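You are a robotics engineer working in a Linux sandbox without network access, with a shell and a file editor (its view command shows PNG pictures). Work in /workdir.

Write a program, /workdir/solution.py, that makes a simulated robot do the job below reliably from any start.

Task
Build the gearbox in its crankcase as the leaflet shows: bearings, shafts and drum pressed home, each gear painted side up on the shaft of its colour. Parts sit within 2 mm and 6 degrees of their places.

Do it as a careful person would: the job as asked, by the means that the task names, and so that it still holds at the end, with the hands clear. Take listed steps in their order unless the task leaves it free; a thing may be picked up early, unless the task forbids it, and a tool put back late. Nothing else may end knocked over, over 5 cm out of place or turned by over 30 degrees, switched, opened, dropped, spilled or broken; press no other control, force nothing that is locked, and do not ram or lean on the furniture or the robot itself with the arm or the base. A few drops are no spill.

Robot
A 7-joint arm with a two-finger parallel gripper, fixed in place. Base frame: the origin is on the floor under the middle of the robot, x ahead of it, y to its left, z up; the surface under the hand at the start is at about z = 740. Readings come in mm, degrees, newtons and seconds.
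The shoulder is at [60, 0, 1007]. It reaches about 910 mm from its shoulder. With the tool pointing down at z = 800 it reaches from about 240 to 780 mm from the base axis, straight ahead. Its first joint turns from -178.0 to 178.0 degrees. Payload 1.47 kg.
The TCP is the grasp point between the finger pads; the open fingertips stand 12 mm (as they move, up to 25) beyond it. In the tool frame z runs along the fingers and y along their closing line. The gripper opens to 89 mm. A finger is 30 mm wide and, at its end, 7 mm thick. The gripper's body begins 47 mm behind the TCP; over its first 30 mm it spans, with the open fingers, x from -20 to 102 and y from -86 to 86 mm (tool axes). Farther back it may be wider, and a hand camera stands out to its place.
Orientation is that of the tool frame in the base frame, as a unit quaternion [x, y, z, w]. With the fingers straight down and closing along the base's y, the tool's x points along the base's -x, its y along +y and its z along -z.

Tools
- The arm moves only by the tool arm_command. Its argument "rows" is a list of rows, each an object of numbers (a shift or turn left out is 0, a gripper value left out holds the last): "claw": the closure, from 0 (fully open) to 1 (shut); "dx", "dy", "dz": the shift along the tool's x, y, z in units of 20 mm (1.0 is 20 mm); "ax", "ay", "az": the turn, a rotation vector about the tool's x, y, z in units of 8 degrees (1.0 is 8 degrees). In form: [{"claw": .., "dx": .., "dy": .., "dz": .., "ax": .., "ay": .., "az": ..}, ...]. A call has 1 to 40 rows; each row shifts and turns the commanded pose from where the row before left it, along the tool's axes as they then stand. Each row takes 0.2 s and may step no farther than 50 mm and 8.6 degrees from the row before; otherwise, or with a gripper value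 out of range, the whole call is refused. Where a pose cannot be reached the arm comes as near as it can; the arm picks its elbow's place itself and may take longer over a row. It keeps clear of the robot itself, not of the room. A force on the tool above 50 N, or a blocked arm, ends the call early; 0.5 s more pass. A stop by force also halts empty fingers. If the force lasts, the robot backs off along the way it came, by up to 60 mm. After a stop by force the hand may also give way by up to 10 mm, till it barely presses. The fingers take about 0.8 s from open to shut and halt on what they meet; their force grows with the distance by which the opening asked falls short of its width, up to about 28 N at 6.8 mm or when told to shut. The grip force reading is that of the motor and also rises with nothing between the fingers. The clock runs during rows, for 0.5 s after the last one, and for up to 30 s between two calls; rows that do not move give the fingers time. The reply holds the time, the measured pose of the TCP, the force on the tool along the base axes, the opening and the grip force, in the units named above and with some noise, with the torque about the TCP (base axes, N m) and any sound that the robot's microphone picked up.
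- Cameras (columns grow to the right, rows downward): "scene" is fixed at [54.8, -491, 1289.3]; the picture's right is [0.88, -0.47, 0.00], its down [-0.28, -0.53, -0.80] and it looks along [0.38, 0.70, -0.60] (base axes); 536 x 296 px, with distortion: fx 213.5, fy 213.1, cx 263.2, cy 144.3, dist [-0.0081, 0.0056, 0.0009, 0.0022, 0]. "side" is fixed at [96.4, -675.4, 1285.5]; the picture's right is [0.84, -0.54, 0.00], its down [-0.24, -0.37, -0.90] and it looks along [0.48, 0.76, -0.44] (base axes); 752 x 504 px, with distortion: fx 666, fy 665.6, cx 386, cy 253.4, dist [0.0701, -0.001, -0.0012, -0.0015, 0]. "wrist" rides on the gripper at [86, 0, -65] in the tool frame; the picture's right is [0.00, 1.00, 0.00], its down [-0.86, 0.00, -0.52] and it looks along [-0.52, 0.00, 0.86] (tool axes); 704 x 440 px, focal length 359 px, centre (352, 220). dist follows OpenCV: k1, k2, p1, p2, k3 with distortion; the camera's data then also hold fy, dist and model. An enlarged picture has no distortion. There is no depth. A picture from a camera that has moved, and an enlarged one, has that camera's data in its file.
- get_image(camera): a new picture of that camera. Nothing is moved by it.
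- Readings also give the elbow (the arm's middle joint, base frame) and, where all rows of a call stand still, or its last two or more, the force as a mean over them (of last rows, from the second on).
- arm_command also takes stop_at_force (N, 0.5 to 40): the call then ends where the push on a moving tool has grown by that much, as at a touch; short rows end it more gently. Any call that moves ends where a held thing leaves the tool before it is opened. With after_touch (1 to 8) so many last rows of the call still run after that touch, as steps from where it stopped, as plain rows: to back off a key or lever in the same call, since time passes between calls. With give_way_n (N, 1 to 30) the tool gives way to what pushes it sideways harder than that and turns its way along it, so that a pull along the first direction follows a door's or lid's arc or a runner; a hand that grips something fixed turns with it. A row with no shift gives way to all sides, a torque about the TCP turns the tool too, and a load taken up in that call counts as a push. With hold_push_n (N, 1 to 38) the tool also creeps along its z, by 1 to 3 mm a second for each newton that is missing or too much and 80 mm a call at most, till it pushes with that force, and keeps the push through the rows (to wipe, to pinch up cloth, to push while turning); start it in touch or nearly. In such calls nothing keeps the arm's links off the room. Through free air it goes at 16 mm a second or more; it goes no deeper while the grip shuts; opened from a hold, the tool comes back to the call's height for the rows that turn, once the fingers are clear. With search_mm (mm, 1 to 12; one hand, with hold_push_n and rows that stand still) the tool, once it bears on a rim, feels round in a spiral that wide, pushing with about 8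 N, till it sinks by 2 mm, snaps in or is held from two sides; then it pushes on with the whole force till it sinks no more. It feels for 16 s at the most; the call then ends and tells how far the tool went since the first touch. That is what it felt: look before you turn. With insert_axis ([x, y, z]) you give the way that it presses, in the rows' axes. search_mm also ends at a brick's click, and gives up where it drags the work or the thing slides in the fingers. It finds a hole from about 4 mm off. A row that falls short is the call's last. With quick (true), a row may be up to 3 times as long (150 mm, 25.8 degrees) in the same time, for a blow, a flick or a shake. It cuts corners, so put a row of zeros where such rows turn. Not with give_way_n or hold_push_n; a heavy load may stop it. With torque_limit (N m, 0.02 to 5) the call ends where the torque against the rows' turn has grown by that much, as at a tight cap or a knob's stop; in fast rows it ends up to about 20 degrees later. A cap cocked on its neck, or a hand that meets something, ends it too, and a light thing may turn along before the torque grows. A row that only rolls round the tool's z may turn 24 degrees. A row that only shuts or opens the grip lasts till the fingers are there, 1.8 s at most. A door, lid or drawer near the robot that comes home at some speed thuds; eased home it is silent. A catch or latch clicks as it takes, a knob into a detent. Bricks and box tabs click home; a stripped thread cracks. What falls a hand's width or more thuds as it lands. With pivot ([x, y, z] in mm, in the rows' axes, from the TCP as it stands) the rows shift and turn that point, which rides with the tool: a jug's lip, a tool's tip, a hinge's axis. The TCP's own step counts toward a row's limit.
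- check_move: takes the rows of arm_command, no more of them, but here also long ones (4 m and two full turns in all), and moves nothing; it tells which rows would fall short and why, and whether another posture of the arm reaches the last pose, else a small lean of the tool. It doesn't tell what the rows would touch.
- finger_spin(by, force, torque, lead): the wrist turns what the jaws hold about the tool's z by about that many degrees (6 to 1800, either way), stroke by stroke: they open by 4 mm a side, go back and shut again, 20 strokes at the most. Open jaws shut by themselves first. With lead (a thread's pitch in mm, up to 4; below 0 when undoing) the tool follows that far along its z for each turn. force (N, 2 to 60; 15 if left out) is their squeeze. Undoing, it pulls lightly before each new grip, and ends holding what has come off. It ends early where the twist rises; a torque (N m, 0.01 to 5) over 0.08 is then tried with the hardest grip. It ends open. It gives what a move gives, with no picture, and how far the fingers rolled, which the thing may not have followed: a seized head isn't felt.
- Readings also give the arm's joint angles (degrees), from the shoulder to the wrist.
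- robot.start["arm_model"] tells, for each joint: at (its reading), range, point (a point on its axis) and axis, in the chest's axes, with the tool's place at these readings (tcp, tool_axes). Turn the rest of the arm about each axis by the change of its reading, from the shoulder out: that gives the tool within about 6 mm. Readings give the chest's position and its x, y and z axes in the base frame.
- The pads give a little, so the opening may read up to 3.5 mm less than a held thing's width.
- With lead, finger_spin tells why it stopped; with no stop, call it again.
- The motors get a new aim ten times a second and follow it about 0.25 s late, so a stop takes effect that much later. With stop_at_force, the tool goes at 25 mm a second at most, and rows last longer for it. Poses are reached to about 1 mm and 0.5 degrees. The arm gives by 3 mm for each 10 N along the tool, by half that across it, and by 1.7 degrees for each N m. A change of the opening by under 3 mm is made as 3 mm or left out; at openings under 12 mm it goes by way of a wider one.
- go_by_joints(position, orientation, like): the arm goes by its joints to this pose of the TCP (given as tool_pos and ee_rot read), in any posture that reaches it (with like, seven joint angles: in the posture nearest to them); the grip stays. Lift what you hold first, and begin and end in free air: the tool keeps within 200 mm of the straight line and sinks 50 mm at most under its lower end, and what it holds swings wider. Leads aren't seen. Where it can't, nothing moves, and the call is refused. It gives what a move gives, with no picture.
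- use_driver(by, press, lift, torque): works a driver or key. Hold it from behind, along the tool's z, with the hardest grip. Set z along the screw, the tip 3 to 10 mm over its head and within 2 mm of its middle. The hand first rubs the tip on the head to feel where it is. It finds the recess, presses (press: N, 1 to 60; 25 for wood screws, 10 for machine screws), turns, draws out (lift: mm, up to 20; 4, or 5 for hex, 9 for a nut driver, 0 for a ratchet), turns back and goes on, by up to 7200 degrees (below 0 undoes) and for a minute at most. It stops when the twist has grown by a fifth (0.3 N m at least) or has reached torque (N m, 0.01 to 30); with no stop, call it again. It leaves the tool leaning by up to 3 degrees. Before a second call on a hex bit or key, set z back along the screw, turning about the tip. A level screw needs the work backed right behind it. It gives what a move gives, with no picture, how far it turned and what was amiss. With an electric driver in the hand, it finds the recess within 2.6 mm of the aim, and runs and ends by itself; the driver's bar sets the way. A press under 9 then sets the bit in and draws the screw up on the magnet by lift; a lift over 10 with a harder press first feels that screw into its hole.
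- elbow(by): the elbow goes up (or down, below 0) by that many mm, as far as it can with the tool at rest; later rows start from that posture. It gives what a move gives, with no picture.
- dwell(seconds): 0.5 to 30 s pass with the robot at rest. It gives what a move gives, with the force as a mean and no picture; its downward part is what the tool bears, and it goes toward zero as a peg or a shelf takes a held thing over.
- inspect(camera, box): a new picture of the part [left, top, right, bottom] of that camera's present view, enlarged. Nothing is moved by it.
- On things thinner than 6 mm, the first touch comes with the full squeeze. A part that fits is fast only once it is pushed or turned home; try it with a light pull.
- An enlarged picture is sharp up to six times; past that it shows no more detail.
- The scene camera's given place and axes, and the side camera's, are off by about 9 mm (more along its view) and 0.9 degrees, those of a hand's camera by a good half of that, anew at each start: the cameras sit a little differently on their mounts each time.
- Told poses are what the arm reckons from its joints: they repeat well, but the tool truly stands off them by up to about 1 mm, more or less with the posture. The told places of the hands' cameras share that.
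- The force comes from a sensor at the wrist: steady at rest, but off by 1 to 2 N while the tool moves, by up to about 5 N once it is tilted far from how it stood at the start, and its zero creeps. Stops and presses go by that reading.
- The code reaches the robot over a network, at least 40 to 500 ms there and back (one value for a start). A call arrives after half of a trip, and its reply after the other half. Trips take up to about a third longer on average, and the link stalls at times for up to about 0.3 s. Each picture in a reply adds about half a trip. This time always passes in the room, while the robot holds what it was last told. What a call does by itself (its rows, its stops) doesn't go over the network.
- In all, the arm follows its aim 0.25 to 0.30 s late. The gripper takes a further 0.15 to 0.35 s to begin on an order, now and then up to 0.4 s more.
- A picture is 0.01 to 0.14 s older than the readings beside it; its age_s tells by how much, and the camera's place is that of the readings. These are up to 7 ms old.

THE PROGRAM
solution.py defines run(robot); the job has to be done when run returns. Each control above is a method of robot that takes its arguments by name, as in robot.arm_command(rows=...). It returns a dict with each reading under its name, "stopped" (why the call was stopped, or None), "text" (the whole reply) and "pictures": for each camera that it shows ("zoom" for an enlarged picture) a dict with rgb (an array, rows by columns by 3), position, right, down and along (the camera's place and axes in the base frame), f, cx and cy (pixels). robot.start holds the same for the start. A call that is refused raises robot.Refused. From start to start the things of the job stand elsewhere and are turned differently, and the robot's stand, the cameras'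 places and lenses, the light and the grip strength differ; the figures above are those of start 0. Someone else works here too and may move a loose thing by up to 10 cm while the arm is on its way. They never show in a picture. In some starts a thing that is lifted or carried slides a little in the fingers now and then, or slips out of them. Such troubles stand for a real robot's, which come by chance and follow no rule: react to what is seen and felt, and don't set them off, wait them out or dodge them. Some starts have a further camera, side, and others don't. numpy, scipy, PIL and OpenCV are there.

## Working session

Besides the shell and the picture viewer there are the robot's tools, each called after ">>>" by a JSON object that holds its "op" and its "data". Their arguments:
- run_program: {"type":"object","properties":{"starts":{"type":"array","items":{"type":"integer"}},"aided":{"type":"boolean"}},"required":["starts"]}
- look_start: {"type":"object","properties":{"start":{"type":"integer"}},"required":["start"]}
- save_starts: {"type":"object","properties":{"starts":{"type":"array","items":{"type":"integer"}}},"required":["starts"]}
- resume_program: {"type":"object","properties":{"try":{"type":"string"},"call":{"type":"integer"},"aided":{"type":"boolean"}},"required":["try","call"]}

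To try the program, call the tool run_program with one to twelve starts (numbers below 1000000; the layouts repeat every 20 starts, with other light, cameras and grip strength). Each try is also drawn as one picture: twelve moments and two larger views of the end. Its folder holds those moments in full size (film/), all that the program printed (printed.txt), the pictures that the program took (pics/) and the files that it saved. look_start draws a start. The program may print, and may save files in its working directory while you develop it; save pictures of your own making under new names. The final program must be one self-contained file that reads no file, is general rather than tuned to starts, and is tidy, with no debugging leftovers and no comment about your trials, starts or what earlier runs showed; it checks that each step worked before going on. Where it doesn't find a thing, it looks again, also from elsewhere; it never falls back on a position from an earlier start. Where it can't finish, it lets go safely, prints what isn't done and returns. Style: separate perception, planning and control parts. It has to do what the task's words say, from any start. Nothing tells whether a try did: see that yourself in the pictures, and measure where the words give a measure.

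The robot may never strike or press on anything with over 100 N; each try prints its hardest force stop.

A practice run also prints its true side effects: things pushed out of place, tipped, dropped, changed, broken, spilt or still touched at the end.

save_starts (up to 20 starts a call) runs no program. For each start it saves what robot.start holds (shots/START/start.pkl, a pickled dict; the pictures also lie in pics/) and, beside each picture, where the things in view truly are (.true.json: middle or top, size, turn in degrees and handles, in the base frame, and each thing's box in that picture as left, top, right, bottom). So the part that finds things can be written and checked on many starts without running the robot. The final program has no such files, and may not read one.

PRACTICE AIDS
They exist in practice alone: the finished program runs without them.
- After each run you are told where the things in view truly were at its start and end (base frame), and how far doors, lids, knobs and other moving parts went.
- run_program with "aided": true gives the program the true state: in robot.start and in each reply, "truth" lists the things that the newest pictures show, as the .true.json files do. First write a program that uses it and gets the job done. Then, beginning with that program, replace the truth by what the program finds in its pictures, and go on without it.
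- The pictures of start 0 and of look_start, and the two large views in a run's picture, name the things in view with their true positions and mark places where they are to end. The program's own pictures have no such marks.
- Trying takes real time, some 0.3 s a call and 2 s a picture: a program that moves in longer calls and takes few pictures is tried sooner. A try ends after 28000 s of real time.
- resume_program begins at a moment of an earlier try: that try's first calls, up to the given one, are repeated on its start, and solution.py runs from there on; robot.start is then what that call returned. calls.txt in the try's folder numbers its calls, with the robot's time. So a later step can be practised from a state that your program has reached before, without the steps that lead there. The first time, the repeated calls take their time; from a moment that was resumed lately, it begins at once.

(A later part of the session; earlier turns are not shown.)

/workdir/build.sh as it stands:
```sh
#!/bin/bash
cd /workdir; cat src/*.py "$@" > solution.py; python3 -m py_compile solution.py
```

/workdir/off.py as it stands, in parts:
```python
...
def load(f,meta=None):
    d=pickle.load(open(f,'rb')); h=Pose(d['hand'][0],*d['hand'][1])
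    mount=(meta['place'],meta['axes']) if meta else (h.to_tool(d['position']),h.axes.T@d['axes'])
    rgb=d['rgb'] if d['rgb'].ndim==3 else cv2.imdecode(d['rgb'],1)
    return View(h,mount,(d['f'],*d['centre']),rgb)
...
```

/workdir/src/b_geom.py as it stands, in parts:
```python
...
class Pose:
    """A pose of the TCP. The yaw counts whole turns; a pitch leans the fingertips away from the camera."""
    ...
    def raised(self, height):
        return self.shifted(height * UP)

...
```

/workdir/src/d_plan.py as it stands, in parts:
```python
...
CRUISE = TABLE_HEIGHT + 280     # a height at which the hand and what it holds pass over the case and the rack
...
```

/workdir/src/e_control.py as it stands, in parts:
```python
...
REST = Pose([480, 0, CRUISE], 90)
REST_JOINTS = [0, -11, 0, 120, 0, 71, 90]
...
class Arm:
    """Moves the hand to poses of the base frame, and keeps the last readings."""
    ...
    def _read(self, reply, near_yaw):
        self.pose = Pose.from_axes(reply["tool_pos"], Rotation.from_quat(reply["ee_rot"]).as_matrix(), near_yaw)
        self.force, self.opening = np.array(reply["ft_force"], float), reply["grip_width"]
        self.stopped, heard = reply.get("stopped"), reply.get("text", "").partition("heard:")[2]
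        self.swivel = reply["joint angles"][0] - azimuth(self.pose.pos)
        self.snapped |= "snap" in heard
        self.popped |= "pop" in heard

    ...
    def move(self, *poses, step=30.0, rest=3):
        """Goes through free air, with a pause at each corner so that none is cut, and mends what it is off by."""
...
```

```bash
cd /workdir && cat dev.py; cat src/d_plan.py
```

```text
# ---- dev harness
import pickle as _pk, functools as _ft, traceback as _tb
_LOG=open('log.txt','w'); _VIEWS=[]; _CTX=['']
def _f(x):
    if isinstance(x,np.ndarray): return str(np.round(x,2).tolist()).replace(' ','')
    if isinstance(x,(float,np.floating)): return '%.2f'%x
    if isinstance(x,Pose): return 'P%s%s'%(_f(x.pos.round(1)),_f(x.angles.round(1)))
    if isinstance(x,Part): return x.name.replace(' gear with ','').replace(' teeth','')
    if isinstance(x,Step): return _f(x.part)+'>'+x.seat
    if isinstance(x,Sighting): return 'S(%s %s %.2f%s)'%(_f(x.part),_f(x.centre.round(1)),x.score,'' if x.upright else ' ax'+_f(x.axis))
    if isinstance(x,Mark): return 'M%.2f/%.2f'%(x.inner,x.outer)
    if isinstance(x,Fit): return 'Fit(%s %s %.2f)'%(_f(x.centre),_f(x.mark),x.share)
    if isinstance(x,Hold): return 'H(%s p%.1f q%d)'%(_f(x.top),x.pitch,x.quarters)
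    if isinstance(x,Grasp): return 'G(%s o%.0f c%.1f)'%(_f(x.pose),x.opening,x.room)
    if isinstance(x,Frame): return 'F(%s %.2f)'%(_f(x.origin),x.yaw)
    if isinstance(x,(list,tuple)): return '['+' '.join(map(_f,x))+']'
    if isinstance(x,(View,Builder,Bench)): return ''
    return str(x)[:80]
def log(*a): print(*[x if isinstance(x,str) else _f(x) for x in a],file=_LOG,flush=True)
def _CALL(s,k,kw): return getattr(s._r,k)(**kw)
class Rec:
    def __init__(s,r): s._r=r; s.start=r.start; s.Refused=r.Refused; s.n=0; s.T={}
    def __getattr__(s,k):
        def f(**kw):
            s.n+=1; assert s.n<1100; r=_CALL(s,k,kw); s.last=r
            o=' '.join('%s=%s'%(a[:6],_f(b)) for a,b in kw.items() if a not in('rows','camera','box','position','orientation','like','insert_axis'))
            if 'rows' in kw: o+=' n%d'%len(kw['rows'])
            if 'tool_pos' in r and k not in('inspect','get_image'):
                p=Pose.from_axes(r['tool_pos'],Rotation.from_quat(r['ee_rot']).as_matrix(),180)
                extra=[l for l in r['text'].split('\n') if not l.startswith(('time_s','tool_pos','ee_rot','ft_force','moment','grip_w','grasp_f','joint','elbow','chest','stopped in row'))]
                log('  #%d'%s.n,'%.0f'%r['time_s'],k[:3],o,p,'F',np.array(r['ft_force']),'w',r['grip_width'],'J%d/%d'%(r['joint angles'][0]-azimuth(p.pos),r['joint angles'][1]),(r['stopped'] or '')[:90],*extra)
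            else: log('  #%d'%s.n,k[:3])
            for t in r.get('truth',[]):
                st=(tuple(t['centre']),t['tilt'])
                if t['name']!='gearbox bearing' and s.T.get(t['name'],st)!=st: log('     truth',t['name'],str(t['centre']),'tilt',str(t['tilt']))
                s.T[t['name']]=st
            return r
        return f
def keep(tag,v):
    _VIEWS.append(tag); _pk.dump(dict(tag=tag,position=v.position,axes=v.axes,f=v.f,centre=v.centre,rgb=cv2.imencode('.png',v.rgb)[1].ravel(),hand=(v.hand.pos,v.hand.angles),hold=_B and _B[0].hold and (_B[0].hold.top,_B[0].hold.pitch)),open('v%03d_%s.pkl'%(len(_VIEWS),tag),'wb')); log('    view',str(len(_VIEWS)),tag); return v
_B=[]
def _trace(owner,name,show=True):
    g=owner[name] if isinstance(owner,dict) else getattr(owner,name)
    def w(*a,**k):
        if show and not isinstance(owner,dict): log('>',name,*a)
        _CTX.append(name)
        try: r=g(*a,**k)
        except Exception as e: log('<',name,'RAISED',repr(e)); raise
        finally: _CTX.pop()
        if name in('check_hold','grip'): log('<',name,r,a[0].hold)
        elif name in('measure_case',): log('<',name,a[0].bench.case,a[0].camera.mount[0])
        elif name in('take_stock',): log('<',name,a[0].bench.rack,a[0].bench.leaflet,a[0].bench.loose)
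        elif r is not None or not show: log('<',name,r)
        return r
    if isinstance(owner,dict): owner[name]=w
    else: setattr(owner,name,w)
for _n in [n for n,v in vars(Builder).items() if callable(v) and not isinstance(v,staticmethod) and n[0]!='_' and n not in('go','build','check_grip','see_dots','place_case','short_of_home','look_round','let_go','holds','calibrate','advance','pick_up')]: _trace(Builder,_n,_n not in('look_closely','see_home','locate'))
_trace(globals(),'measure_mark',False); _trace(globals(),'sight_drum',False); _trace(globals(),'find_stray',False)
_fm=HandCamera.fit_mount
def _fit(s,a,b,c):
    r=_fm(s,a,b,c); log('fit_mount',str(len(a)),r[2]); return r
HandCamera.fit_mount=_fit
_v=HandCamera._view
HandCamera._view=lambda s,p: keep(_CTX[-1],_v(s,p))
def run(robot):
    b=Builder(Rec(robot)); _B.append(b)
    try: b.build()
    except Exception: log(_tb.format_exc()); print(_tb.format_exc()[-600:])
# ======================================================================================
# Planning
# ======================================================================================

HOVER = 45.0            # over a grasp, to look before going down
LIFT = 27.0             # of a part that has been taken: enough to pass over a gear
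CRUISE = TABLE_HEIGHT + 280     # a height at which the hand and what it holds pass over the case and the rack
SPARE_OPENING = 10.0    # the open fingers, beyond a part's width
LEAST_PITCH = -63.0     # of the hand, with its fingertips on the table
MOST_PITCH = 35.0
CAMERA_SLANT = 31.0     # of the wrist camera's view against the fingers
ARM_LENGTH = 637.0      # from the shoulder to the wrist's last bend, with a margin


@dataclass
class Hold:
    """How a part sits in the fingers: its top in the tool frame, and the hand's pitch at which it is upright."""
    part: Part
    top: np.ndarray
    pitch: float
    width: float
    mark: Mark

    @classmethod
    def planned(cls, part, pitch):
        """The fingertips' lower corner goes down to the part's neck; a flat part is taken near that corner."""
        aside = 0.0 if part.shape == "shaft" else float(np.clip(0.5 * pitch, -8, 8))
        depth = part.neck - (15 - abs(aside)) * abs(math.sin(math.radians(pitch)))
        top = np.array([aside, 0, tip_reach(part.width)]) + depth * Pose(np.zeros(3), 0, pitch).to_tool(UP)
        return cls(part, top, pitch, part.width, part.mark)

    @classmethod
    def taking(cls, seen, pose, width):
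        """The hold that comes of shutting the fingers on a part at that pose."""
        axis = seen.axis @ pose.axes
        pitch = (math.degrees(math.atan2(-axis[0], -axis[2])) - LEAST_PITCH + 180) % 360 + LEAST_PITCH - 180
        return cls(seen.part, pose.to_tool(seen.top) * [1, 0, 1], pitch, width, seen.part.mark)

    @property
    def axis(self):
        return Pose(np.zeros(3), 0, self.pitch).to_tool(UP)

    @property
    def quarters(self):
        """By how many quarter turns from upright the hand has to lay the part on the table."""
        return 0 if LEAST_PITCH <= self.pitch <= MOST_PITCH else math.ceil((LEAST_PITCH - self.pitch) / 90)

    def pose(self, top, yaw):
        """The hand's pose that stands the part upright with its top there."""
        return Pose.putting(self.top, top, yaw, self.pitch)

    def sighting(self, pose):
        return Sighting(self.part, pose.to_base(self.top), 1.0, pose.axes @ self.axis)

    def box(self):
        ends = np.array([self.top, self.top - self.part.height * self.axis])
        reach = self.part.girth / 2 * np.abs([self.axis[2], 1, self.axis[0]])
        return ends.min(0) - reach, ends.max(0) + reach


def hand_boxes(opening, hold=None):
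    """The hand as boxes in the tool frame, by their low and high corners; only the half with y above 0."""
    half, tip = opening / 2, tip_reach(opening)
    boxes = [((-15, half, tip - 38), (15, half + 7, tip)),
             ((-13, half, tip - 42), (13, half + 14, tip - 9)),
             ((-17, half, -47), (17, half + 22, tip - 36)),
             ((-20, 14, -77), (20, 56 + 0.34 * opening, tip - 55)),
             ((-20, 0, -77), (20, 53, -47)),
             ((20, 0, -110), (105, 48, -47)),
             ((-46, 0, -170), (50, 55, -77)),
             ((-60, 0, -260), (60, 60, -170))]
    return np.array(boxes + ([hold.box()] if hold else []), float)


def clearance(pose, boxes, points):
    """The least distance from the hand's boxes to any of the points."""
    local = pose.to_tool(points)
    local[:, 1] = np.abs(local[:, 1])
    local = local[(np.abs(local[:, 0]) < 130) & (local[:, 1] < 110) & (local[:, 2] < boxes[:, 1, 2].max() + 25)]
    outside = np.maximum(np.maximum(boxes[:, None, 0] - local, local - boxes[:, None, 1]), 0)
    return float(np.sqrt(np.min(np.sum(outside ** 2, -1), initial=25.0 ** 2)))


def lowest(pose, boxes):
    """The height of the lowest corner of the hand's boxes."""
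    up = pose.axes[2] * [1, -np.sign(pose.axes[2, 1]), 1]
    return pose.pos[2] + float((boxes * up).min(1).sum(1).min())


def hides(points, eye, target, radius=11.0):
    """Whether any of the points stands in the line of sight."""
    line = eye - target
    shares = np.clip((points - target) @ line / (line @ line), 0.05, 1)
    return bool(np.any(np.linalg.norm(points - target - shares[:, None] * line, axis=1) < radius))


def reachable(pose):
    """Whether the arm is long enough and its last joint stays within its range."""
    wrist = pose.to_base([0, 0, -247.0]) - SHOULDER
    along = wrist @ pose.axes[:, 2]
    stretch = math.hypot(along, math.sqrt(wrist @ wrist - along ** 2) - 76.0)
    return stretch < ARM_LENGTH and apart(pose.pos, SHOULDER) > 250 and 15 < pose.yaw - azimuth(pose.pos) < 345


def walls(corners, top):
    """Points on the upright walls that stand on an outline."""
    rim = np.concatenate([np.linspace(a, b, math.ceil(apart(a, b) / 4), endpoint=False)
                          for a, b in zip(corners, np.roll(corners, -1, 0))])
    foot = corners[0][2]
    return np.concatenate([rim + (z - foot) * UP for z in np.linspace(foot, top, math.ceil((top - foot) / 7) + 1)])


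def cylinder(top, axis, length, diameter):
    """Points on a cylinder's side and on its ends."""
    def circle(depth, radius):
        return top - depth * axis + radius * spokes(int(1.6 * radius) + 1, axis)

    side = [circle(depth, diameter / 2) for depth in np.linspace(0, length, math.ceil(length / 5) + 1)]
    return np.concatenate(side + [circle(depth, radius) for depth in (0, length) for radius in np.arange(0, diameter / 2 - 3, 6)])


def outline(seen):
    return np.concatenate([cylinder(seen.top - upper * seen.axis, seen.axis, lower - upper, 2 * radius)
                           for upper, lower, radius in seen.part.spans])


class Bench:
    """What stands where."""

    def __init__(self, case):
        self.case, self.rack, self.leaflet = case, None, None
        self.loose, self.fitted, self.last_seen = [], {}, {}

    @property
    def table(self):
        return self.case.origin[2] - CASE_FLOOR

    def ground(self, points):
        """The height of the table, or of the case's floor, under points."""
        return self.table + CASE_FLOOR * self.case.covers(CASE_OUTLINE, points)

    def slot(self, part):
        """Where a shaft's top is while it stands in the rack."""
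        return self.rack.point(0, RACK_SLOTS[part], RACK_FOOT + part.height)

    def home(self, step):
        """Where a part's top is to end; a gear follows its shaft as that was seen to stand."""
        top = self.case.point(*SEATS[step.seat], step.rise + step.part.height)
        return at_height(self.shaft_top(step.seat), top[2]) if step.part.shape == "gear" else top

    def shaft_top(self, seat):
        return next(seen.top for step, seen in self.fitted.items() if step.seat == seat and step.part.shape == "shaft")

    def in_seat(self, step, seen):
        """Whether a part has dropped into its own seat, so that at most a press is wanting."""
        home = self.home(step)
        return seen.upright and apart(seen.top, home) < 2.0 and seen.top[2] < home[2] + (2.0 if step.part.shape == "gear" else 3.5)

    def misses(self, part):
        known = self.loose + list(self.fitted.values())
        return sum(seen.part == part for seen in known) < sum(step.part == part for step in STEPS)

    def choose(self, step):
        """The loose part to use for a step, or None: first one in its seat, then one astray, last one in another seat."""
        def rank(seen):
            seats = [other for other in STEPS if other.part == seen.part and self.in_seat(other, seen)]
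            return step not in seats, bool(seats), self.on_table(seen), -seen.score

        return min((seen for seen in self.loose if seen.part == step.part), key=rank, default=None)

    def on_table(self, seen):
        """Whether a gear or a bearing lies flat on the open table, painted side up."""
        return (seen.part.shape != "shaft" and seen.upright and abs(seen.top[2] - seen.part.height - self.table) < 1.0
                and not self.case.covers(CASE_OUTLINE, seen.top) and self.before_leaflet(seen.top))

    def before_leaflet(self, points):
        if self.leaflet is None:
            return True
        behind, aside, _ = self.leaflet.local(points).T
        return (behind < 0) | (np.abs(aside) > LEAFLET_WIDTH / 2 + 0.5 * behind)

    def note(self, sightings):
        """Takes in new sightings of flat parts on the table; a gear that is clearly seen elsewhere has been moved."""
        for seen in filter(self.on_table, sightings):
            self.loose = [old for old in self.loose if not (self.on_table(old) and self._outdates(seen, old))]
            if all(apart(old.top, seen.top) > 15 for old in self.loose):
                self.loose.append(seen)

    @staticmethod
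    def _outdates(seen, old):
        if apart(seen.top, old.top) <= 15:
            return seen.score > min(old.score, 0.8)
        return seen.part == old.part and seen.part.shape == "gear" and seen.score > 0.8

    def note_stray(self, seen):
        """Takes in a part found anywhere; one that is all but level is taken to be so, and to rest on the ground close by."""
        if abs(seen.axis[2]) > 0.99:
            axis, gap = np.sign(seen.axis[2]) * UP, seen.centre[2] - seen.part.height / 2 - self.ground(seen.centre)
            seen = replace(seen, top=seen.top - (gap if abs(gap) < 2.5 else 0) * UP, axis=axis)
        self.loose.append(seen)

    def forget(self, seen):
        self.loose = [old for old in self.loose if old is not seen]
        self.last_seen[seen.part] = seen.centre

    def places(self, step, centre, reach):
        """Points on which a step's part may have landed: a fine grid round a centre, and its own seat."""
        span = np.arange(-reach, reach, max(0.55, reach / 380))
        points = centre + np.stack(np.meshgrid(span, span, [0.0]), -1).reshape(-1, 3)
        points[:, 2] = self.ground(points)
        for seen in self.loose + list(self.fitted.values()):
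            if seen.part.shape != "shaft":
                under = np.hypot(*(points - seen.top)[:, :2].T) < seen.part.girth / 2
                points[under, 2] = np.maximum(points[under, 2], seen.top[2] - GEAR_HUB)
        return np.concatenate([points, np.tile(self.home(step) - step.part.height * UP, (200, 1))])

    def has_room(self, part, centres):
        """Whether a stray part can have its centre at these points, with the known things where they are."""
< truncated lines 289-299 >
..."]
        return [outline(seen) for seen in known]

    def obstacles(self, without=None, case=True):
        """Points on everything but the ground that the hand has to keep off."""
        clouds = [outline(seen) for seen in self.loose + list(self.fitted.values()) if seen is not without]
        if case:
            for corners, foot in ((CASE_OUTLINE, -CASE_FLOOR), (CASE_INSIDE, 0)):
                clouds.append(walls([self.case.point(x, y, foot) for x, y in corners], self.case.origin[2] + CASE_WALL))
            clouds += [cylinder(self.case.point(*SEATS[seat], height), UP, height, width) for seat, (width, height) in BOSSES.items()]
        if self.rack:
            clouds += [walls([self.rack.point(share * x, y) for x, y in RACK_OUTLINE], self.table + RACK_HEIGHT) for share in (1, 0.6, 0.2)]
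        if self.leaflet:
            side, up = np.mgrid[-LEAFLET_WIDTH / 2 - 15:LEAFLET_WIDTH / 2 + 16:9, 0:LEAFLET_HEIGHT + 1:9].reshape(2, -1, 1)
            clouds.append(self.leaflet.point(LEAFLET_LEAN * up - 5, side, up))
        return np.concatenate(clouds + [np.zeros((1, 3))])


def nearby(points, centre, reach=220.0):
    return points[np.hypot(*(points[:, :2] - centre[:2]).T) < reach]


def plan_release(bench, step, hold, yaw):
    """The lowest pose at which the hand can open with the part over its home, and how far short of home that is."""
    home = hold.pose(bench.home(step), yaw)
    points = nearby(bench.obstacles(case=False), home.pos)
    if step.part.shape == "bearing":
        return home, 0.0
    boxes = hand_boxes(step.part.width + 7), hand_boxes(step.part.width)
    for short in np.arange(0, 60, 1.0):
        if all(clearance(home.raised(short), shape, points) > 0.9 for shape in boxes):
            return home.raised(short), short
    return home.raised(60), 60.0


def plan_placing(bench, step, hold):
    """The yaw at which to fit a part that is held like this, or None if the hand has no room."""
    allowed = {"bearing": 0, "gear": 6, "shaft": 0}[step.part.shape]
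    if step.part.shape == "bearing" and abs(hold.pitch) > 12:
        return None
    for yaw in bench.case.yaw + np.array([90, 270]):
        pose, short = plan_release(bench, step, hold, yaw)
        if short <= allowed and reachable(pose):
            return float(yaw)
    return None


@dataclass
class Grasp:
    hold: Hold
    pose: Pose
    opening: float
    room: float


def plan_grasp(bench, seen, eye, usable=lambda hold: True):
    """The most upright grasp with room round it that leaves the part in sight of the camera at eye, or None."""
    part, points = seen.part, nearby(bench.obstacles(without=seen), seen.top)
    best, best_worth = None, -math.inf
    for pitch in sorted(range(-32, 33, 2), key=abs):
        if 14 - 0.35 * abs(pitch) < best_worth:
            break
        hold = Hold.planned(part, pitch)
        poses = [hold.pose(seen.top, yaw) for yaw in range(-60, 420, 6)]
        poses = [pose for pose in poses if reachable(pose) and reachable(pose.raised(HOVER + 15))]
        if not poses or not usable(hold):
            continue
        for pose, spare in itertools.product(poses, (SPARE_OPENING, 6.0)):
            room = clearance(pose, hand_boxes(part.width + spare), points)
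            worth = min(room, 9.0) + 0.5 * spare - 0.35 * abs(pitch) - 0.012 * abs(pose.yaw - bench.case.yaw - 90)
            if room > 1.5 and worth > best_worth and not hides(points, pose.raised(HOVER).to_base(eye), seen.top):
                best, best_worth = Grasp(hold, pose, part.width + spare, room), worth
    return best


def stations(part):
    """(depth below the top, width) at which the pads get nothing thicker between them; the best balanced first."""
    if part.shape != "shaft":
        return [(np.mean(part.spans[-1][:2]), part.girth)]
    found = [(depth, 2 * radius) for upper, lower, radius in part.spans for depth in np.arange(upper + 6, lower - 5, 7)
             if not any(other > radius and start - 16 < depth < end + 16 for start, end, other in part.spans)]
    return sorted(found, key=lambda station: abs(station[0] - 0.55 * part.height))


def pinch(bench, seen, station, angles, aside, bite):
    """The hand round a part at a station, with its axis so far from the pads' middle and, as far as the ground
    lets it, so far up from the fingertips. Gives the pose and that bite."""
    depth, width = station
    pose = Pose.putting([aside, 0, tip_reach(width) - bite], seen.top - depth * seen.axis, *angles)
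    corners = pose.to_base([(x, y * (width / 2 + 11), tip_reach(width)) for x in (-15, 15) for y in (-1, 1)])
    back = max(np.max(bench.ground(corners) + 1.3 - corners[:, 2]), 0.0) / -pose.axes[2, 2]
    return pose.shifted(-back * pose.axes[:, 2]), bite - back


def plan_rescue(bench, seen, shunned=(), skew=0.0):
    """The best grasp of a part that lies anyhow, or None. Grasps like the shunned ones come last.

    With a skew, the shutting fingers turn a lying shaft by so many degrees.
    """
    part, body, points = seen.part, outline(seen), nearby(bench.obstacles(without=seen), seen.centre)
    best, best_worth, axis, slack = None, -math.inf, turn(skew * UP) @ seen.axis, 0.65 * abs(skew)
    ends = {station: replace(seen, top=seen.top + station[0] * (axis - seen.axis), axis=axis) for station in stations(part)}
    if skew:
        ends = {station: end for station, end in ends.items() if KDTree(points).query(outline(end))[0].min() > 2}
    closings = sorted((way for way in spokes(72, axis) if abs(way[2]) < 0.36), key=lambda way: abs(way[2]))
    for lean, closing in itertools.product(sorted(range(-32, 33, 8), key=abs), closings):
        along = turn(lean * closing) @ unit(closing[2] * closing - UP)
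        axes = np.stack([np.cross(closing, along), closing, along], 1)
        angles = Pose.from_axes(seen.centre, axes, azimuth(seen.centre) + 180).angles
        for (station, end), aside, bite in itertools.product(ends.items(), (0, -9, 9), (9, 5, 2, -1.5)):
            pose, bite = pinch(bench, end, station, angles, aside, bite)
            hold, width = Hold.taking(end, pose, station[1]), station[1] + slack
            worth = (min(bite, 5) - 0.04 * abs(station[0] - 0.55 * part.height) - 0.06 * abs(lean) - 6 * abs(closing[2])
                     - 0.05 * abs(aside) - abs(hold.quarters) - 6 * any(pose.is_like(other) for other in shunned))
            if bite < (1.0 if part.shape == "shaft" else -2.0) or worth + 7 <= best_worth:
                continue
            if not (reachable(pose) and reachable(pose.raised(LIFT)) and clearance(pose, hand_boxes(width + 2), body) > 0.5):
                continue
            for spare in (SPARE_OPENING, 5.0):
                room = clearance(pose, hand_boxes(width + spare), points)
                if room > 0.6 and worth + min(room, 4.0) + 0.3 * spare > best_worth:
                    best, best_worth = Grasp(hold, pose, width + spare, room), worth + min(room, 4.0) + 0.3 * spare
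    return best


def plan_drags(bench, seen):
    """Ways to draw a part that is hemmed in or far out into the open, the best first.

    Each is a pose at which the shut fingertips bear on the part, and a shift. A lying shaft goes lengthwise, or it would roll.
    """
    points, body, boxes = nearby(bench.obstacles(without=seen), seen.centre), outline(seen), hand_boxes(0)
    tree = KDTree(points)

    def gain(shift):
        space = sum(min(tree.query(body + share * shift)[0].min(), 20) for share in (0.1, 0.3, 0.6, 1.0))
        return space - 0.5 * max(apart(seen.centre + shift, SHOULDER) - 700, 0)

    def room(pose, shift):
        way = [pose.shifted(share * shift) for share in np.linspace(0, 1, 6)]
        return min(clearance(step, boxes, points) for step in way) * all(reachable(step.raised(30)) for step in way)

    middles = [seen.centre + share * seen.part.height * seen.axis for share in ((0, 0.33, -0.33) if seen.lying else (0,))]
    crests = [at_height(middle, body[np.hypot(*(body - middle)[:, :2].T) < 16, 2].max()) for middle in middles]
    poses = [Pose.putting([np.clip(pitch, -13, 13), 0, tip_reach(0)], crest, yaw, pitch)
             for crest in crests for pitch in (0, -15, 15, -30, 30, -45, -60) for yaw in range(-60, 420, 10)]
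    poses = [pose for pose in poses if reachable(pose) and clearance(pose, boxes, points) > 1.0]
    ways = [sign * unit(at_height(seen.axis, 0)) for sign in (1, -1)] if seen.lying else spokes(8)
    for shift in sorted((length * way for way in ways for length in (50, 25)), key=gain, reverse=True):
        touch = max(poses, key=lambda pose: min(room(pose, shift), 8), default=None)
        spares_leaflet = np.mean(bench.before_leaflet(body + shift)) >= np.mean(bench.before_leaflet(body))
        if touch and room(touch, shift) > 1.0 and spares_leaflet:
            yield touch, shift


def plan_setting(bench, hold, spot, yaw):
    """The pose that sets the held part on a spot of the table, as nearly upright as the hand can, and the part there."""
    part, tilt = hold.part, 90.0 * hold.quarters
    if part.shape == "shaft" and part is not DRUM:
        tilt += hold.quarters * math.degrees((part.girth - part.width) / 2 / (part.height - 13))
    pose = Pose.putting(hold.top - part.height / 2 * hold.axis, spot, yaw, hold.pitch + tilt)
    pose = pose.raised(bench.table - outline(hold.sighting(pose))[:, 2].min())
    tips = pose.to_base([(x, 0, tip_reach(hold.width)) for x in (-15, 15)])
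    return pose.raised(max(bench.table - tips[:, 2].min(), 0.0)), hold.sighting(pose)


def plan_regrasp(bench, seen, hold, start):
    """Poses that swing the open fingers round a part on the table, to a grasp that stands it up by a quarter turn."""
    pitch = MOST_PITCH - 2 if hold.quarters > 0 else LEAST_PITCH + 2.5
    aside = math.copysign(9, pitch) if seen.part.shape == "shaft" else {2: 4, 1: -4, -1: -4}[hold.quarters]
    station = stations(seen.part)[0]
    poses = [pinch(bench, seen, station, (start.yaw, lean, 0), aside, 7)[0] for lean in np.linspace(start.pitch, pitch, 6)]
    return [pose.raised(4) for pose in poses], Grasp(Hold.taking(seen, poses[-1], station[1]), poses[-1], station[1] + 6, 0.0)


def look_poses(bench, target, eye, distance, pitch=0):
    """The free poses from which the camera at eye looks at a point from that far."""
    points, slant = nearby(bench.obstacles(), target, 300), math.radians(CAMERA_SLANT + pitch)
    poses = [Pose.putting(eye, target + distance * (math.cos(slant) * UP - math.sin(slant) * heading(yaw)), yaw, pitch)
             for yaw in range(-60, 420, 15)]
    return [pose for pose in poses if reachable(pose) and clearance(pose, hand_boxes(FULL_OPENING), points) > 12]


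def plan_look(bench, target, eye, near_yaw):
    """A pose with a clear, slanting view of what is round a point; failing that, the nearest free one."""
    points = nearby(bench.obstacles(), target, 300)
    screens = points[(np.hypot(*(points - target)[:, :2].T) > 13) & (points[:, 2] > target[2] + 4)]
    return min(((0.5 * distance + abs(pose.yaw - near_yaw) + 1000 * hides(screens, pose.to_base(eye), target, 14), pose)
                for distance in (150, 180, 210, 250) for pose in look_poses(bench, target, eye, distance)),
               key=lambda entry: entry[0], default=(0, None))[1]


def plan_views(bench, target, eye, distance):
    """Four poses that look at a point from sides as far apart as the arm allows."""
    poses = [pose for pitch in (-8, 8, 20) for more in (0, 40) for pose in look_poses(bench, target, eye, distance + more, pitch)]
    places = np.array([pose.to_base(eye) - target for pose in poses]).reshape(-1, 3)
    ranges = np.linalg.norm(places, axis=1)
    worth, gaps, chosen = -0.004 * ranges - 0.012 * np.array([pose.pitch for pose in poses]), np.ones(len(poses)), []
    for _ in range(min(4, len(poses))):
        best = np.argmax(gaps + worth)
        chosen.append(poses[best])
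        gaps = np.minimum(gaps, 2 * np.linalg.norm(places / ranges[:, None] - places[best] / ranges[best], axis=1))
    return sorted(chosen, key=lambda pose: pose.yaw)


def plan_parking(bench, hold, near):
    """A free spot of the table, not far from a pose, and a yaw at which the hand has room to turn the held part there."""
    points = bench.obstacles()
    pitches = (LEAST_PITCH, -30, 0, MOST_PITCH) if hold.quarters else (hold.pitch,)

    def worth(option):
        spot, yaw = option
        poses = [Pose.putting([0, 0, tip_reach(0) + 5], spot, yaw, pitch) for pitch in pitches]
        room = min(clearance(pose, hand_boxes(FULL_OPENING), points) * reachable(pose) for pose in poses)
        space = np.hypot(*(points - spot)[:, :2].T).min()
        return 3 * min(room, 20) + min(space, 80) - 0.06 * apart(spot, near.pos) - 0.04 * abs(yaw - near.yaw)

    return max(((at_height(SHOULDER + radius * heading(angle), bench.table), angle + turned) for radius in range(380, 621, 30)
                for angle in range(-36, 45, 4) for turned in (90, 270)), key=worth)


def drawn_in(pose, z, pull):
    """The pose lifted to z and drawn towards the shoulder by pull, or by as much more as the reach asks."""
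    pose, inward = pose.at(at_height(pose.pos, max(z, pose.pos[2]))), -heading(azimuth(pose.pos))
    return next(filter(reachable, (pose.shifted(more * inward) for more in range(pull, pull + 250, 5))), pose)


def passes(bench, pose, boxes, points):
    return reachable(pose) and lowest(pose, boxes) > bench.table + 6 and clearance(pose, boxes, points) > 12


def plan_carry(bench, start, goal, boxes):
    """A path on which a held part is lifted no higher until something in its way asks for it."""
    points = bench.obstacles()
    way = start.steps_to(goal.at(at_height(goal.pos, start.pos[2])), 12, 8)
    low = list(itertools.takewhile(lambda pose: passes(bench, pose, boxes, points), way))[:-2]
    return low[-1:] + plan_path(bench, low[-1] if low else start, goal, boxes)


def plan_path(bench, start, goal, boxes):
    """Poses that lead up, across and down to the goal, no higher than the things on the way ask."""
    points = bench.obstacles()
    low = max(start.pos[2], goal.pos[2])
    for rise, pull in sorted(itertools.product(range(0, 200, 15), (0, 60, 120)), key=sum):
        across = [drawn_in(start, low + rise, 0), drawn_in(start, low + rise, pull),
                  drawn_in(goal, low + rise, pull), drawn_in(goal, low + rise, 0)]
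        way = [pose for first, second in zip(across, across[1:]) for pose in first.steps_to(second, 15, 8)]
        if all(passes(bench, pose, boxes, points) for pose in way):
            return across + [goal]
    return way_up(start) + way_up(goal)[::-1] + [goal]


def way_up(pose):
    """Poses that lead from a pose to where the hand is above everything, and may turn freely."""
    hub = Pose(at_height(SHOULDER + 450 * heading(azimuth(pose.pos)), CRUISE), pose.yaw)
    return [drawn_in(pose, CRUISE - 130, 0), drawn_in(pose, CRUISE, 0), hub]
```

```bash
cd /workdir && grep -n "^ *29[0-9]\|^ *30[0-2]" runs/030_start151/calls.txt | head -14 | cut -c1-120; grep "#293" runs/030_start151/log.txt | cut -c90-420; cat > pose.py <<'E'

def run(robot):
    r=robot.start; print(r['joint angles'], r['tool_pos'], r['elbow'])
    print([ (j['range']) for j in (r.get('arm_model') or {}).get('joints',[])] if isinstance(r.get('arm_model'),dict) else r.get('arm_model'))
    def g(pose,like):
        try:
            kw=dict(like=like) if like else {}
            r=robot.go_by_joints(position=pose.pos.tolist(), orientation=Rotation.from_matrix(pose.axes).as_quat().tolist(), **kw); print('ok',pose.pos,pose.angles,r['joint angles']); return True
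        except robot.Refused as e: print('no',pose.pos,pose.angles,e)
    for pose in (REST,REST.raised(60),Pose([420,0,1060],90),Pose([480,0,CRUISE],180),Pose([480,0,CRUISE],270),Pose([400,0,1100],180)):
        like=list(REST_JOINTS); like[6]+=-(pose.yaw-90)
        if g(pose,like): break
    g(REST,REST_JOINTS)
E
./build.sh pose.py
```

```text
290:290 745.8 s arm_command
291:291 747.9 s arm_command
292:292 750.0 s arm_command
293:293 754.6 s arm_command
294:294 756.1 s arm_command
295:295 757.6 s arm_command
296:296 761.4 s arm_command
297:297 762.7 s arm_command
298:298 764.4 s arm_command
299:299 766.0 s arm_command
300:300 768.3 s arm_command
301:301 770.0 s arm_command
302:302 772.3 s arm_command
out of reach, approached as far as the arm can: row 16 (row 16: joint 6 at its end (1 is at the shoulder); short by 20.0 mm and 1.0 degrees)
```

>>> {"op": "resume_program", "data": {"try": "030_start151", "call": 298}}

```text
start 151: the program ran to its end; ended at 766 s after 7 calls; force stops 0; side effects: gbx c1 is still touched; picture: runs/031_start151/film.png
truly, at the start (base frame, mm): biggest yellow-ringed gear middle [792.0, 234.0, 746.0], turned -126.0 degrees; big yellow-ringed gear middle [542.0, 213.0, 746.0], turned -114.0 degrees; small yellow-ringed gear middle [626.0, 260.0, 746.0], turned -96.0 degrees; smallest yellow-ringed gear middle [530.0, 314.0, 746.0], turned -107.0 degrees; small blue-ringed gear middle [597.0, -201.0, 746.0], turned -102.0 degrees; medium blue-ringed gear middle [699.0, 289.0, 746.0], turned -75.0 degrees; big blue-ringed gear middle [644.0, -136.0, 746.0], turned -78.0 degrees; red-ringed gear middle [614.0, -260.0, 746.0], turned -84.0 degrees; gearbox bearing middle [517.0, -62.0, 745.0], turned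 -120.0 degrees; gearbox bearing middle [463.0, -136.0, 745.0], turned -103.0 degrees; mainshaft middle [740.0, -140.0, 793.0], turned -90.0 degrees; countershaft middle [740.0, -190.0, 787.0], turned -90.0 degrees; kick-start spindle middle [740.0, -240.0, 778.0], turned -90.0 degrees; shift drum middle [740.0, -295.0, 782.0], turned -90.0 degrees
truly, at the end (base frame, mm): biggest yellow-ringed gear middle [480.0, 1.0, 1002.0], turned -175.0 degrees; big yellow-ringed gear middle [542.0, 213.0, 746.0], turned -114.0 degrees; small yellow-ringed gear middle [626.0, 260.0, 746.0], turned -96.0 degrees; smallest yellow-ringed gear middle [530.0, 314.0, 746.0], turned -107.0 degrees; small blue-ringed gear middle [597.0, -201.0, 746.0], turned -102.0 degrees; medium blue-ringed gear middle [699.0, 289.0, 746.0], turned -75.0 degrees; big blue-ringed gear middle [644.0, -136.0, 746.0], turned -78.0 degrees; red-ringed gear middle [614.0, -260.0, 746.0], turned -84.0 degrees; gearbox bearing middle [635.0, 38.0, 790.0], turned -52.0 degrees; gearbox bearing middle [635.0, 75.0, 790.0], turned -104.0 degrees; mainshaft middle [635.0, 75.0, 834.0], turned -90.0 degrees; countershaft middle [635.0, 38.0, 828.0], turned -134.0 degrees; kick-start spindle middle [740.0, -240.0, 778.0], turned -90.0 degrees; shift drum middle [740.0, -295.0, 782.0], turned -90.0 degrees
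[-37.0, 26.4, 54.6, 84.8, 158.6, -80.0, -71.5] [479.6, -0.1, 1020.3] [211.1, -60.9, 1256.1]
[]
no [ 480.    0. 1020.] [90.  0.  0.] it found no way there; nothing moved
no [ 480.    0. 1080.] [90.  0.  0.] it found no way there; nothing moved
no [ 420.    0. 1060.] [90.  0.  0.] it found no way there; nothing moved
no [ 480.    0. 1020.] [180.   0.   0.] it found no way there; nothing moved
no [ 480.    0. 1020.] [270.   0.   0.] it found no way there; nothing moved
no [ 400.    0. 1100.] [180.   0.   0.] it found no way there; nothing moved
no [ 480.    0. 1020.] [90.  0.  0.] it found no way there; nothing moved
```

```bash
cd /workdir && sed -n '/^class Pose/,/^class Frame/p' src/b_geom.py | head -64; cat > pose.py <<'E'

def run(robot):
    class R:
        start=robot.start
        def arm_command(s,**k):
            r=robot.arm_command(**k); print(' rows',r['joint angles'],r['tool_pos']); return r
    arm=Arm(R()); arm.claw=1.0
    def g(pose,like):
        try:
            r=robot.go_by_joints(position=pose.pos.tolist(), orientation=Rotation.from_matrix(pose.axes).as_quat().tolist(), like=like); print('ok',pose.pos,pose.angles,r['joint angles'],r['time_s']); arm._read(r,90); arm.aim=pose; return True
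        except robot.Refused as e: print('no',pose.pos,pose.angles,e)
    sign=1 if Pose([0,0,0],90,0,50).axes[0,2]>0 else -1
    for lean in (30,45,60):
        pose=Pose([480+3*lean,0,CRUISE+lean],90,0,sign*lean); arm.move(pose)
        if g(pose,REST_JOINTS): break
    g(REST,REST_JOINTS)
E
./build.sh pose.py
```

```text
class Pose:
    """A pose of the TCP. The yaw counts whole turns; a pitch leans the fingertips away from the camera."""

    def __init__(self, pos, yaw, pitch=0.0, roll=0.0):
        self.pos = np.array(pos, float)
        self.angles = np.array([yaw, pitch, roll], float)
        self.yaw, self.pitch, self.roll = self.angles
        self.axes = Rotation.from_euler("ZYX", [yaw, -pitch, roll], degrees=True).as_matrix() @ FINGERS_DOWN

    @classmethod
    def from_axes(cls, pos, axes, near_yaw):
        yaw, pitch, roll = Rotation.from_matrix(axes @ FINGERS_DOWN).as_euler("ZYX", degrees=True)
        return cls(pos, near_yaw + (yaw - near_yaw + 180) % 360 - 180, -pitch, roll)

    @classmethod
    def putting(cls, tool_point, base_point, yaw, pitch=0.0, roll=0.0):
        """The pose that puts a point of the tool frame on a point of the base frame."""
        pose = cls(np.zeros(3), yaw, pitch, roll)
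        return pose.at(base_point - pose.to_base(tool_point))

    def at(self, pos):
        return Pose(pos, *self.angles)

    def shifted(self, shift):
        return self.at(self.pos + shift)

    def raised(self, height):
        return self.shifted(height * UP)

    def towards(self, other, share):
        return Pose(self.pos + share * (other.pos - self.pos), *(self.angles + share * (other.angles - self.angles)))

    def is_like(self, other):
        """Whether the fingers stand much as they do in the other pose, either way round."""
        return np.linalg.norm(self.pos - other.pos) < 10 and abs(self.axes[:, 1] @ other.axes[:, 1]) > 0.95

    def steps_to(self, other, length, angle):
        """Evenly spaced poses up to the other one, at most so far and so many degrees apart."""
        count = math.ceil(max(np.linalg.norm(other.pos - self.pos) / length,
                              np.abs(other.angles - self.angles).sum() / angle, 1e-6))
        return [self.towards(other, (k + 1) / count) for k in range(count)]

    def to_base(self, point):
        return self.pos + np.asarray(point) @ self.axes.T

    def to_tool(self, point):
        return (np.asarray(point) - self.pos) @ self.axes
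```

>>> {"op": "resume_program", "data": {"try": "030_start151", "call": 298}}

```text
start 151: the program ran to its end; ended at 773 s after 7 calls; force stops 0; side effects: gbx c1 is still touched; picture: runs/032_start151/film.png
truly, at the start (base frame, mm): biggest yellow-ringed gear middle [792.0, 234.0, 746.0], turned -126.0 degrees; big yellow-ringed gear middle [542.0, 213.0, 746.0], turned -114.0 degrees; small yellow-ringed gear middle [626.0, 260.0, 746.0], turned -96.0 degrees; smallest yellow-ringed gear middle [530.0, 314.0, 746.0], turned -107.0 degrees; small blue-ringed gear middle [597.0, -201.0, 746.0], turned -102.0 degrees; medium blue-ringed gear middle [699.0, 289.0, 746.0], turned -75.0 degrees; big blue-ringed gear middle [644.0, -136.0, 746.0], turned -78.0 degrees; red-ringed gear middle [614.0, -260.0, 746.0], turned -84.0 degrees; gearbox bearing middle [517.0, -62.0, 745.0], turned -120.0 degrees; gearbox bearing middle [463.0, -136.0, 745.0], turned -103.0 degrees; mainshaft middle [740.0, -140.0, 793.0], turned -90.0 degrees; countershaft middle [740.0, -190.0, 787.0], turned -90.0 degrees; kick-start spindle middle [740.0, -240.0, 778.0], turned -90.0 degrees; shift drum middle [740.0, -295.0, 782.0], turned -90.0 degrees
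truly, at the end (base frame, mm): biggest yellow-ringed gear middle [676.0, 1.0, 1068.0], turned -169.0 degrees; big yellow-ringed gear middle [542.0, 213.0, 746.0], turned -114.0 degrees; small yellow-ringed gear middle [626.0, 260.0, 746.0], turned -96.0 degrees; smallest yellow-ringed gear middle [530.0, 314.0, 746.0], turned -107.0 degrees; small blue-ringed gear middle [597.0, -201.0, 746.0], turned -102.0 degrees; medium blue-ringed gear middle [699.0, 289.0, 746.0], turned -75.0 degrees; big blue-ringed gear middle [644.0, -136.0, 746.0], turned -78.0 degrees; red-ringed gear middle [614.0, -260.0, 746.0], turned -84.0 degrees; gearbox bearing middle [635.0, 38.0, 790.0], turned -52.0 degrees; gearbox bearing middle [635.0, 75.0, 790.0], turned -104.0 degrees; mainshaft middle [635.0, 75.0, 834.0], turned -90.0 degrees; countershaft middle [635.0, 38.0, 828.0], turned -134.0 degrees; kick-start spindle middle [740.0, -240.0, 778.0], turned -90.0 degrees; shift drum middle [740.0, -295.0, 782.0], turned -90.0 degrees; leaflet middle [990.0, 122.0, 873.0], turned -91.0 degrees
 rows [-45.0, 15.3, 57.5, 91.4, 158.2, -51.5, -72.8] [570.4, 0.2, 1050.1]
no [ 570.    0. 1050.] [ 90.   0. -30.] it found no way there; nothing moved
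 rows [-48.0, 9.7, 57.1, 97.7, 157.8, -33.4, -70.6] [615.5, 0.1, 1064.5]
no [ 615.    0. 1065.] [ 90.   0. -45.] it found no way there; nothing moved
 rows [-32.9, 4.5, 41.8, 106.5, 138.7, -13.6, -47.9] [660.0, -0.0, 1079.8]
ok [ 660.    0. 1080.] [ 90.   0. -60.] [-15.6, -0.1, 26.7, 122.0, 81.4, -9.8, 14.4] 773.0
no [ 480.    0. 1020.] [90.  0.  0.] it found no way there; nothing moved
```

```bash
cd /workdir && cat > pose.py <<'E'

def run(robot):
    class R:
        start=robot.start
        def arm_command(s,**k):
            r=robot.arm_command(**k); print(' rows',r['joint angles'],r['tool_pos'],r['time_s']); return r
    arm=Arm(R()); arm.claw=1.0
    def g(pose,like):
        try:
            r=robot.go_by_joints(position=pose.pos.tolist(), orientation=Rotation.from_matrix(pose.axes).as_quat().tolist(), like=like); print('ok',r['tool_pos'],r['joint angles'],r['time_s'],r['stopped'],r['text'].split('chest axes')[-1][70:300]); arm._read(r,90); arm.aim=pose; return True
        except robot.Refused as e: print('no',pose.pos,pose.angles,e)
    pose=Pose([660,0,CRUISE+60],90,0,-60); arm.move(pose)
    for k in range(2): g(pose,REST_JOINTS)
    arm.move(REST)
    g(REST,REST_JOINTS)
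E
./build.sh pose.py; python3 - <<'E'
import pickle,glob
s=pickle.load(open(sorted(glob.glob('/workdir/shots/*/start.pkl'))[0],'rb')); m=s['arm_model']
print({k:v for k,v in m.items()} if len(str(m))<1500 else str(m)[:1500])
E
```

```text
{'at': [92.0, -31.12, -54.19, 117.89, -24.97, 82.29, -134.24], 'range': [[-175.0, 175.0], [-116.0, 118.0], [-175.0, 175.0], [-3.0, 181.0], [-175.0, 175.0], [-95.0, 178.0], [-175.0, 175.0]], 'point': [[60.0, 0.0, 0.0], [60.0, 0.0, 0.0], [65.3, -151.4, 250.8], [106.9, -123.6, 266.7], [374.1, 103.0, 290.7], [374.1, 103.0, 290.7], [427.2, 157.5, 193.8]], 'axis': [[0.0, 0.0, 1.0], [-0.9994, -0.0349, 0.0], [0.018, -0.5166, 0.856], [-0.6089, 0.6734, 0.4192], [0.6925, 0.7091, -0.1332], [-0.7153, 0.6988, 0.001], [0.0, 0.0014, -1.0]], 'slides': [False, False, False, False, False, False, False], 'tcp': [427.2, 157.8, 44.0], 'tool_axes': [[-1.0, 0.0015, 0.0], [0.0015, 1.0, 0.0014], [0.0, 0.0014, -1.0]]}
```

>>> {"op": "resume_program", "data": {"try": "030_start151", "call": 298}}

```text
start 151: the program ran to its end; ended at 779 s after 5 calls; force stops 0; side effects: gbx c1 is still touched; picture: runs/033_start151/film.png
truly, at the start (base frame, mm): biggest yellow-ringed gear middle [792.0, 234.0, 746.0], turned -126.0 degrees; big yellow-ringed gear middle [542.0, 213.0, 746.0], turned -114.0 degrees; small yellow-ringed gear middle [626.0, 260.0, 746.0], turned -96.0 degrees; smallest yellow-ringed gear middle [530.0, 314.0, 746.0], turned -107.0 degrees; small blue-ringed gear middle [597.0, -201.0, 746.0], turned -102.0 degrees; medium blue-ringed gear middle [699.0, 289.0, 746.0], turned -75.0 degrees; big blue-ringed gear middle [644.0, -136.0, 746.0], turned -78.0 degrees; red-ringed gear middle [614.0, -260.0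, 746.0], turned -84.0 degrees; gearbox bearing middle [517.0, -62.0, 745.0], turned -120.0 degrees; gearbox bearing middle [463.0, -136.0, 745.0], turned -103.0 degrees; mainshaft middle [740.0, -140.0, 793.0], turned -90.0 degrees; countershaft middle [740.0, -190.0, 787.0], turned -90.0 degrees; kick-start spindle middle [740.0, -240.0, 778.0], turned -90.0 degrees; shift drum middle [740.0, -295.0, 782.0], turned -90.0 degrees
truly, at the end (base frame, mm): biggest yellow-ringed gear middle [480.0, 1.0, 1002.0], turned -174.0 degrees; big yellow-ringed gear middle [542.0, 213.0, 746.0], turned -114.0 degrees; small yellow-ringed gear middle [626.0, 260.0, 746.0], turned -96.0 degrees; smallest yellow-ringed gear middle [530.0, 314.0, 746.0], turned -107.0 degrees; small blue-ringed gear middle [597.0, -201.0, 746.0], turned -102.0 degrees; medium blue-ringed gear middle [699.0, 289.0, 746.0], turned -75.0 degrees; big blue-ringed gear middle [644.0, -136.0, 746.0], turned -78.0 degrees; red-ringed gear middle [614.0, -260.0, 746.0], turned -84.0 degrees; gearbox bearing middle [635.0, 38.0, 790.0], turned -52.0 degrees; gearbox bearing middle [635.0, 75.0, 790.0], turned -104.0 degrees; mainshaft middle [635.0, 75.0, 834.0], turned -90.0 degrees; countershaft middle [635.0, 38.0, 828.0], turned -134.0 degrees; kick-start spindle middle [740.0, -240.0, 778.0], turned -90.0 degrees; shift drum middle [740.0, -295.0, 782.0], turned -90.0 degrees
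 rows [-30.4, 4.3, 39.5, 107.0, 136.3, -13.5, -45.0] [660.2, -0.1, 1079.9] 767.5
ok [660.8, 0.1, 1083.0] [-14.5, -0.3, 25.5, 121.4, 82.4, -9.5, 13.4] 769.7 None 
ok [659.8, -0.1, 1078.9] [-14.5, -0.2, 25.5, 121.8, 82.0, -9.5, 13.9] 771.7 None 
 rows [-76.3, -30.3, 63.0, 118.4, 27.2, 78.1, 67.1] [479.4, 0.5, 1020.4] 776.6
ok [479.7, -0.0, 1019.6] [-0.5, -11.1, 0.5, 120.1, 0.0, 71.1, 89.7] 779.0 None
```

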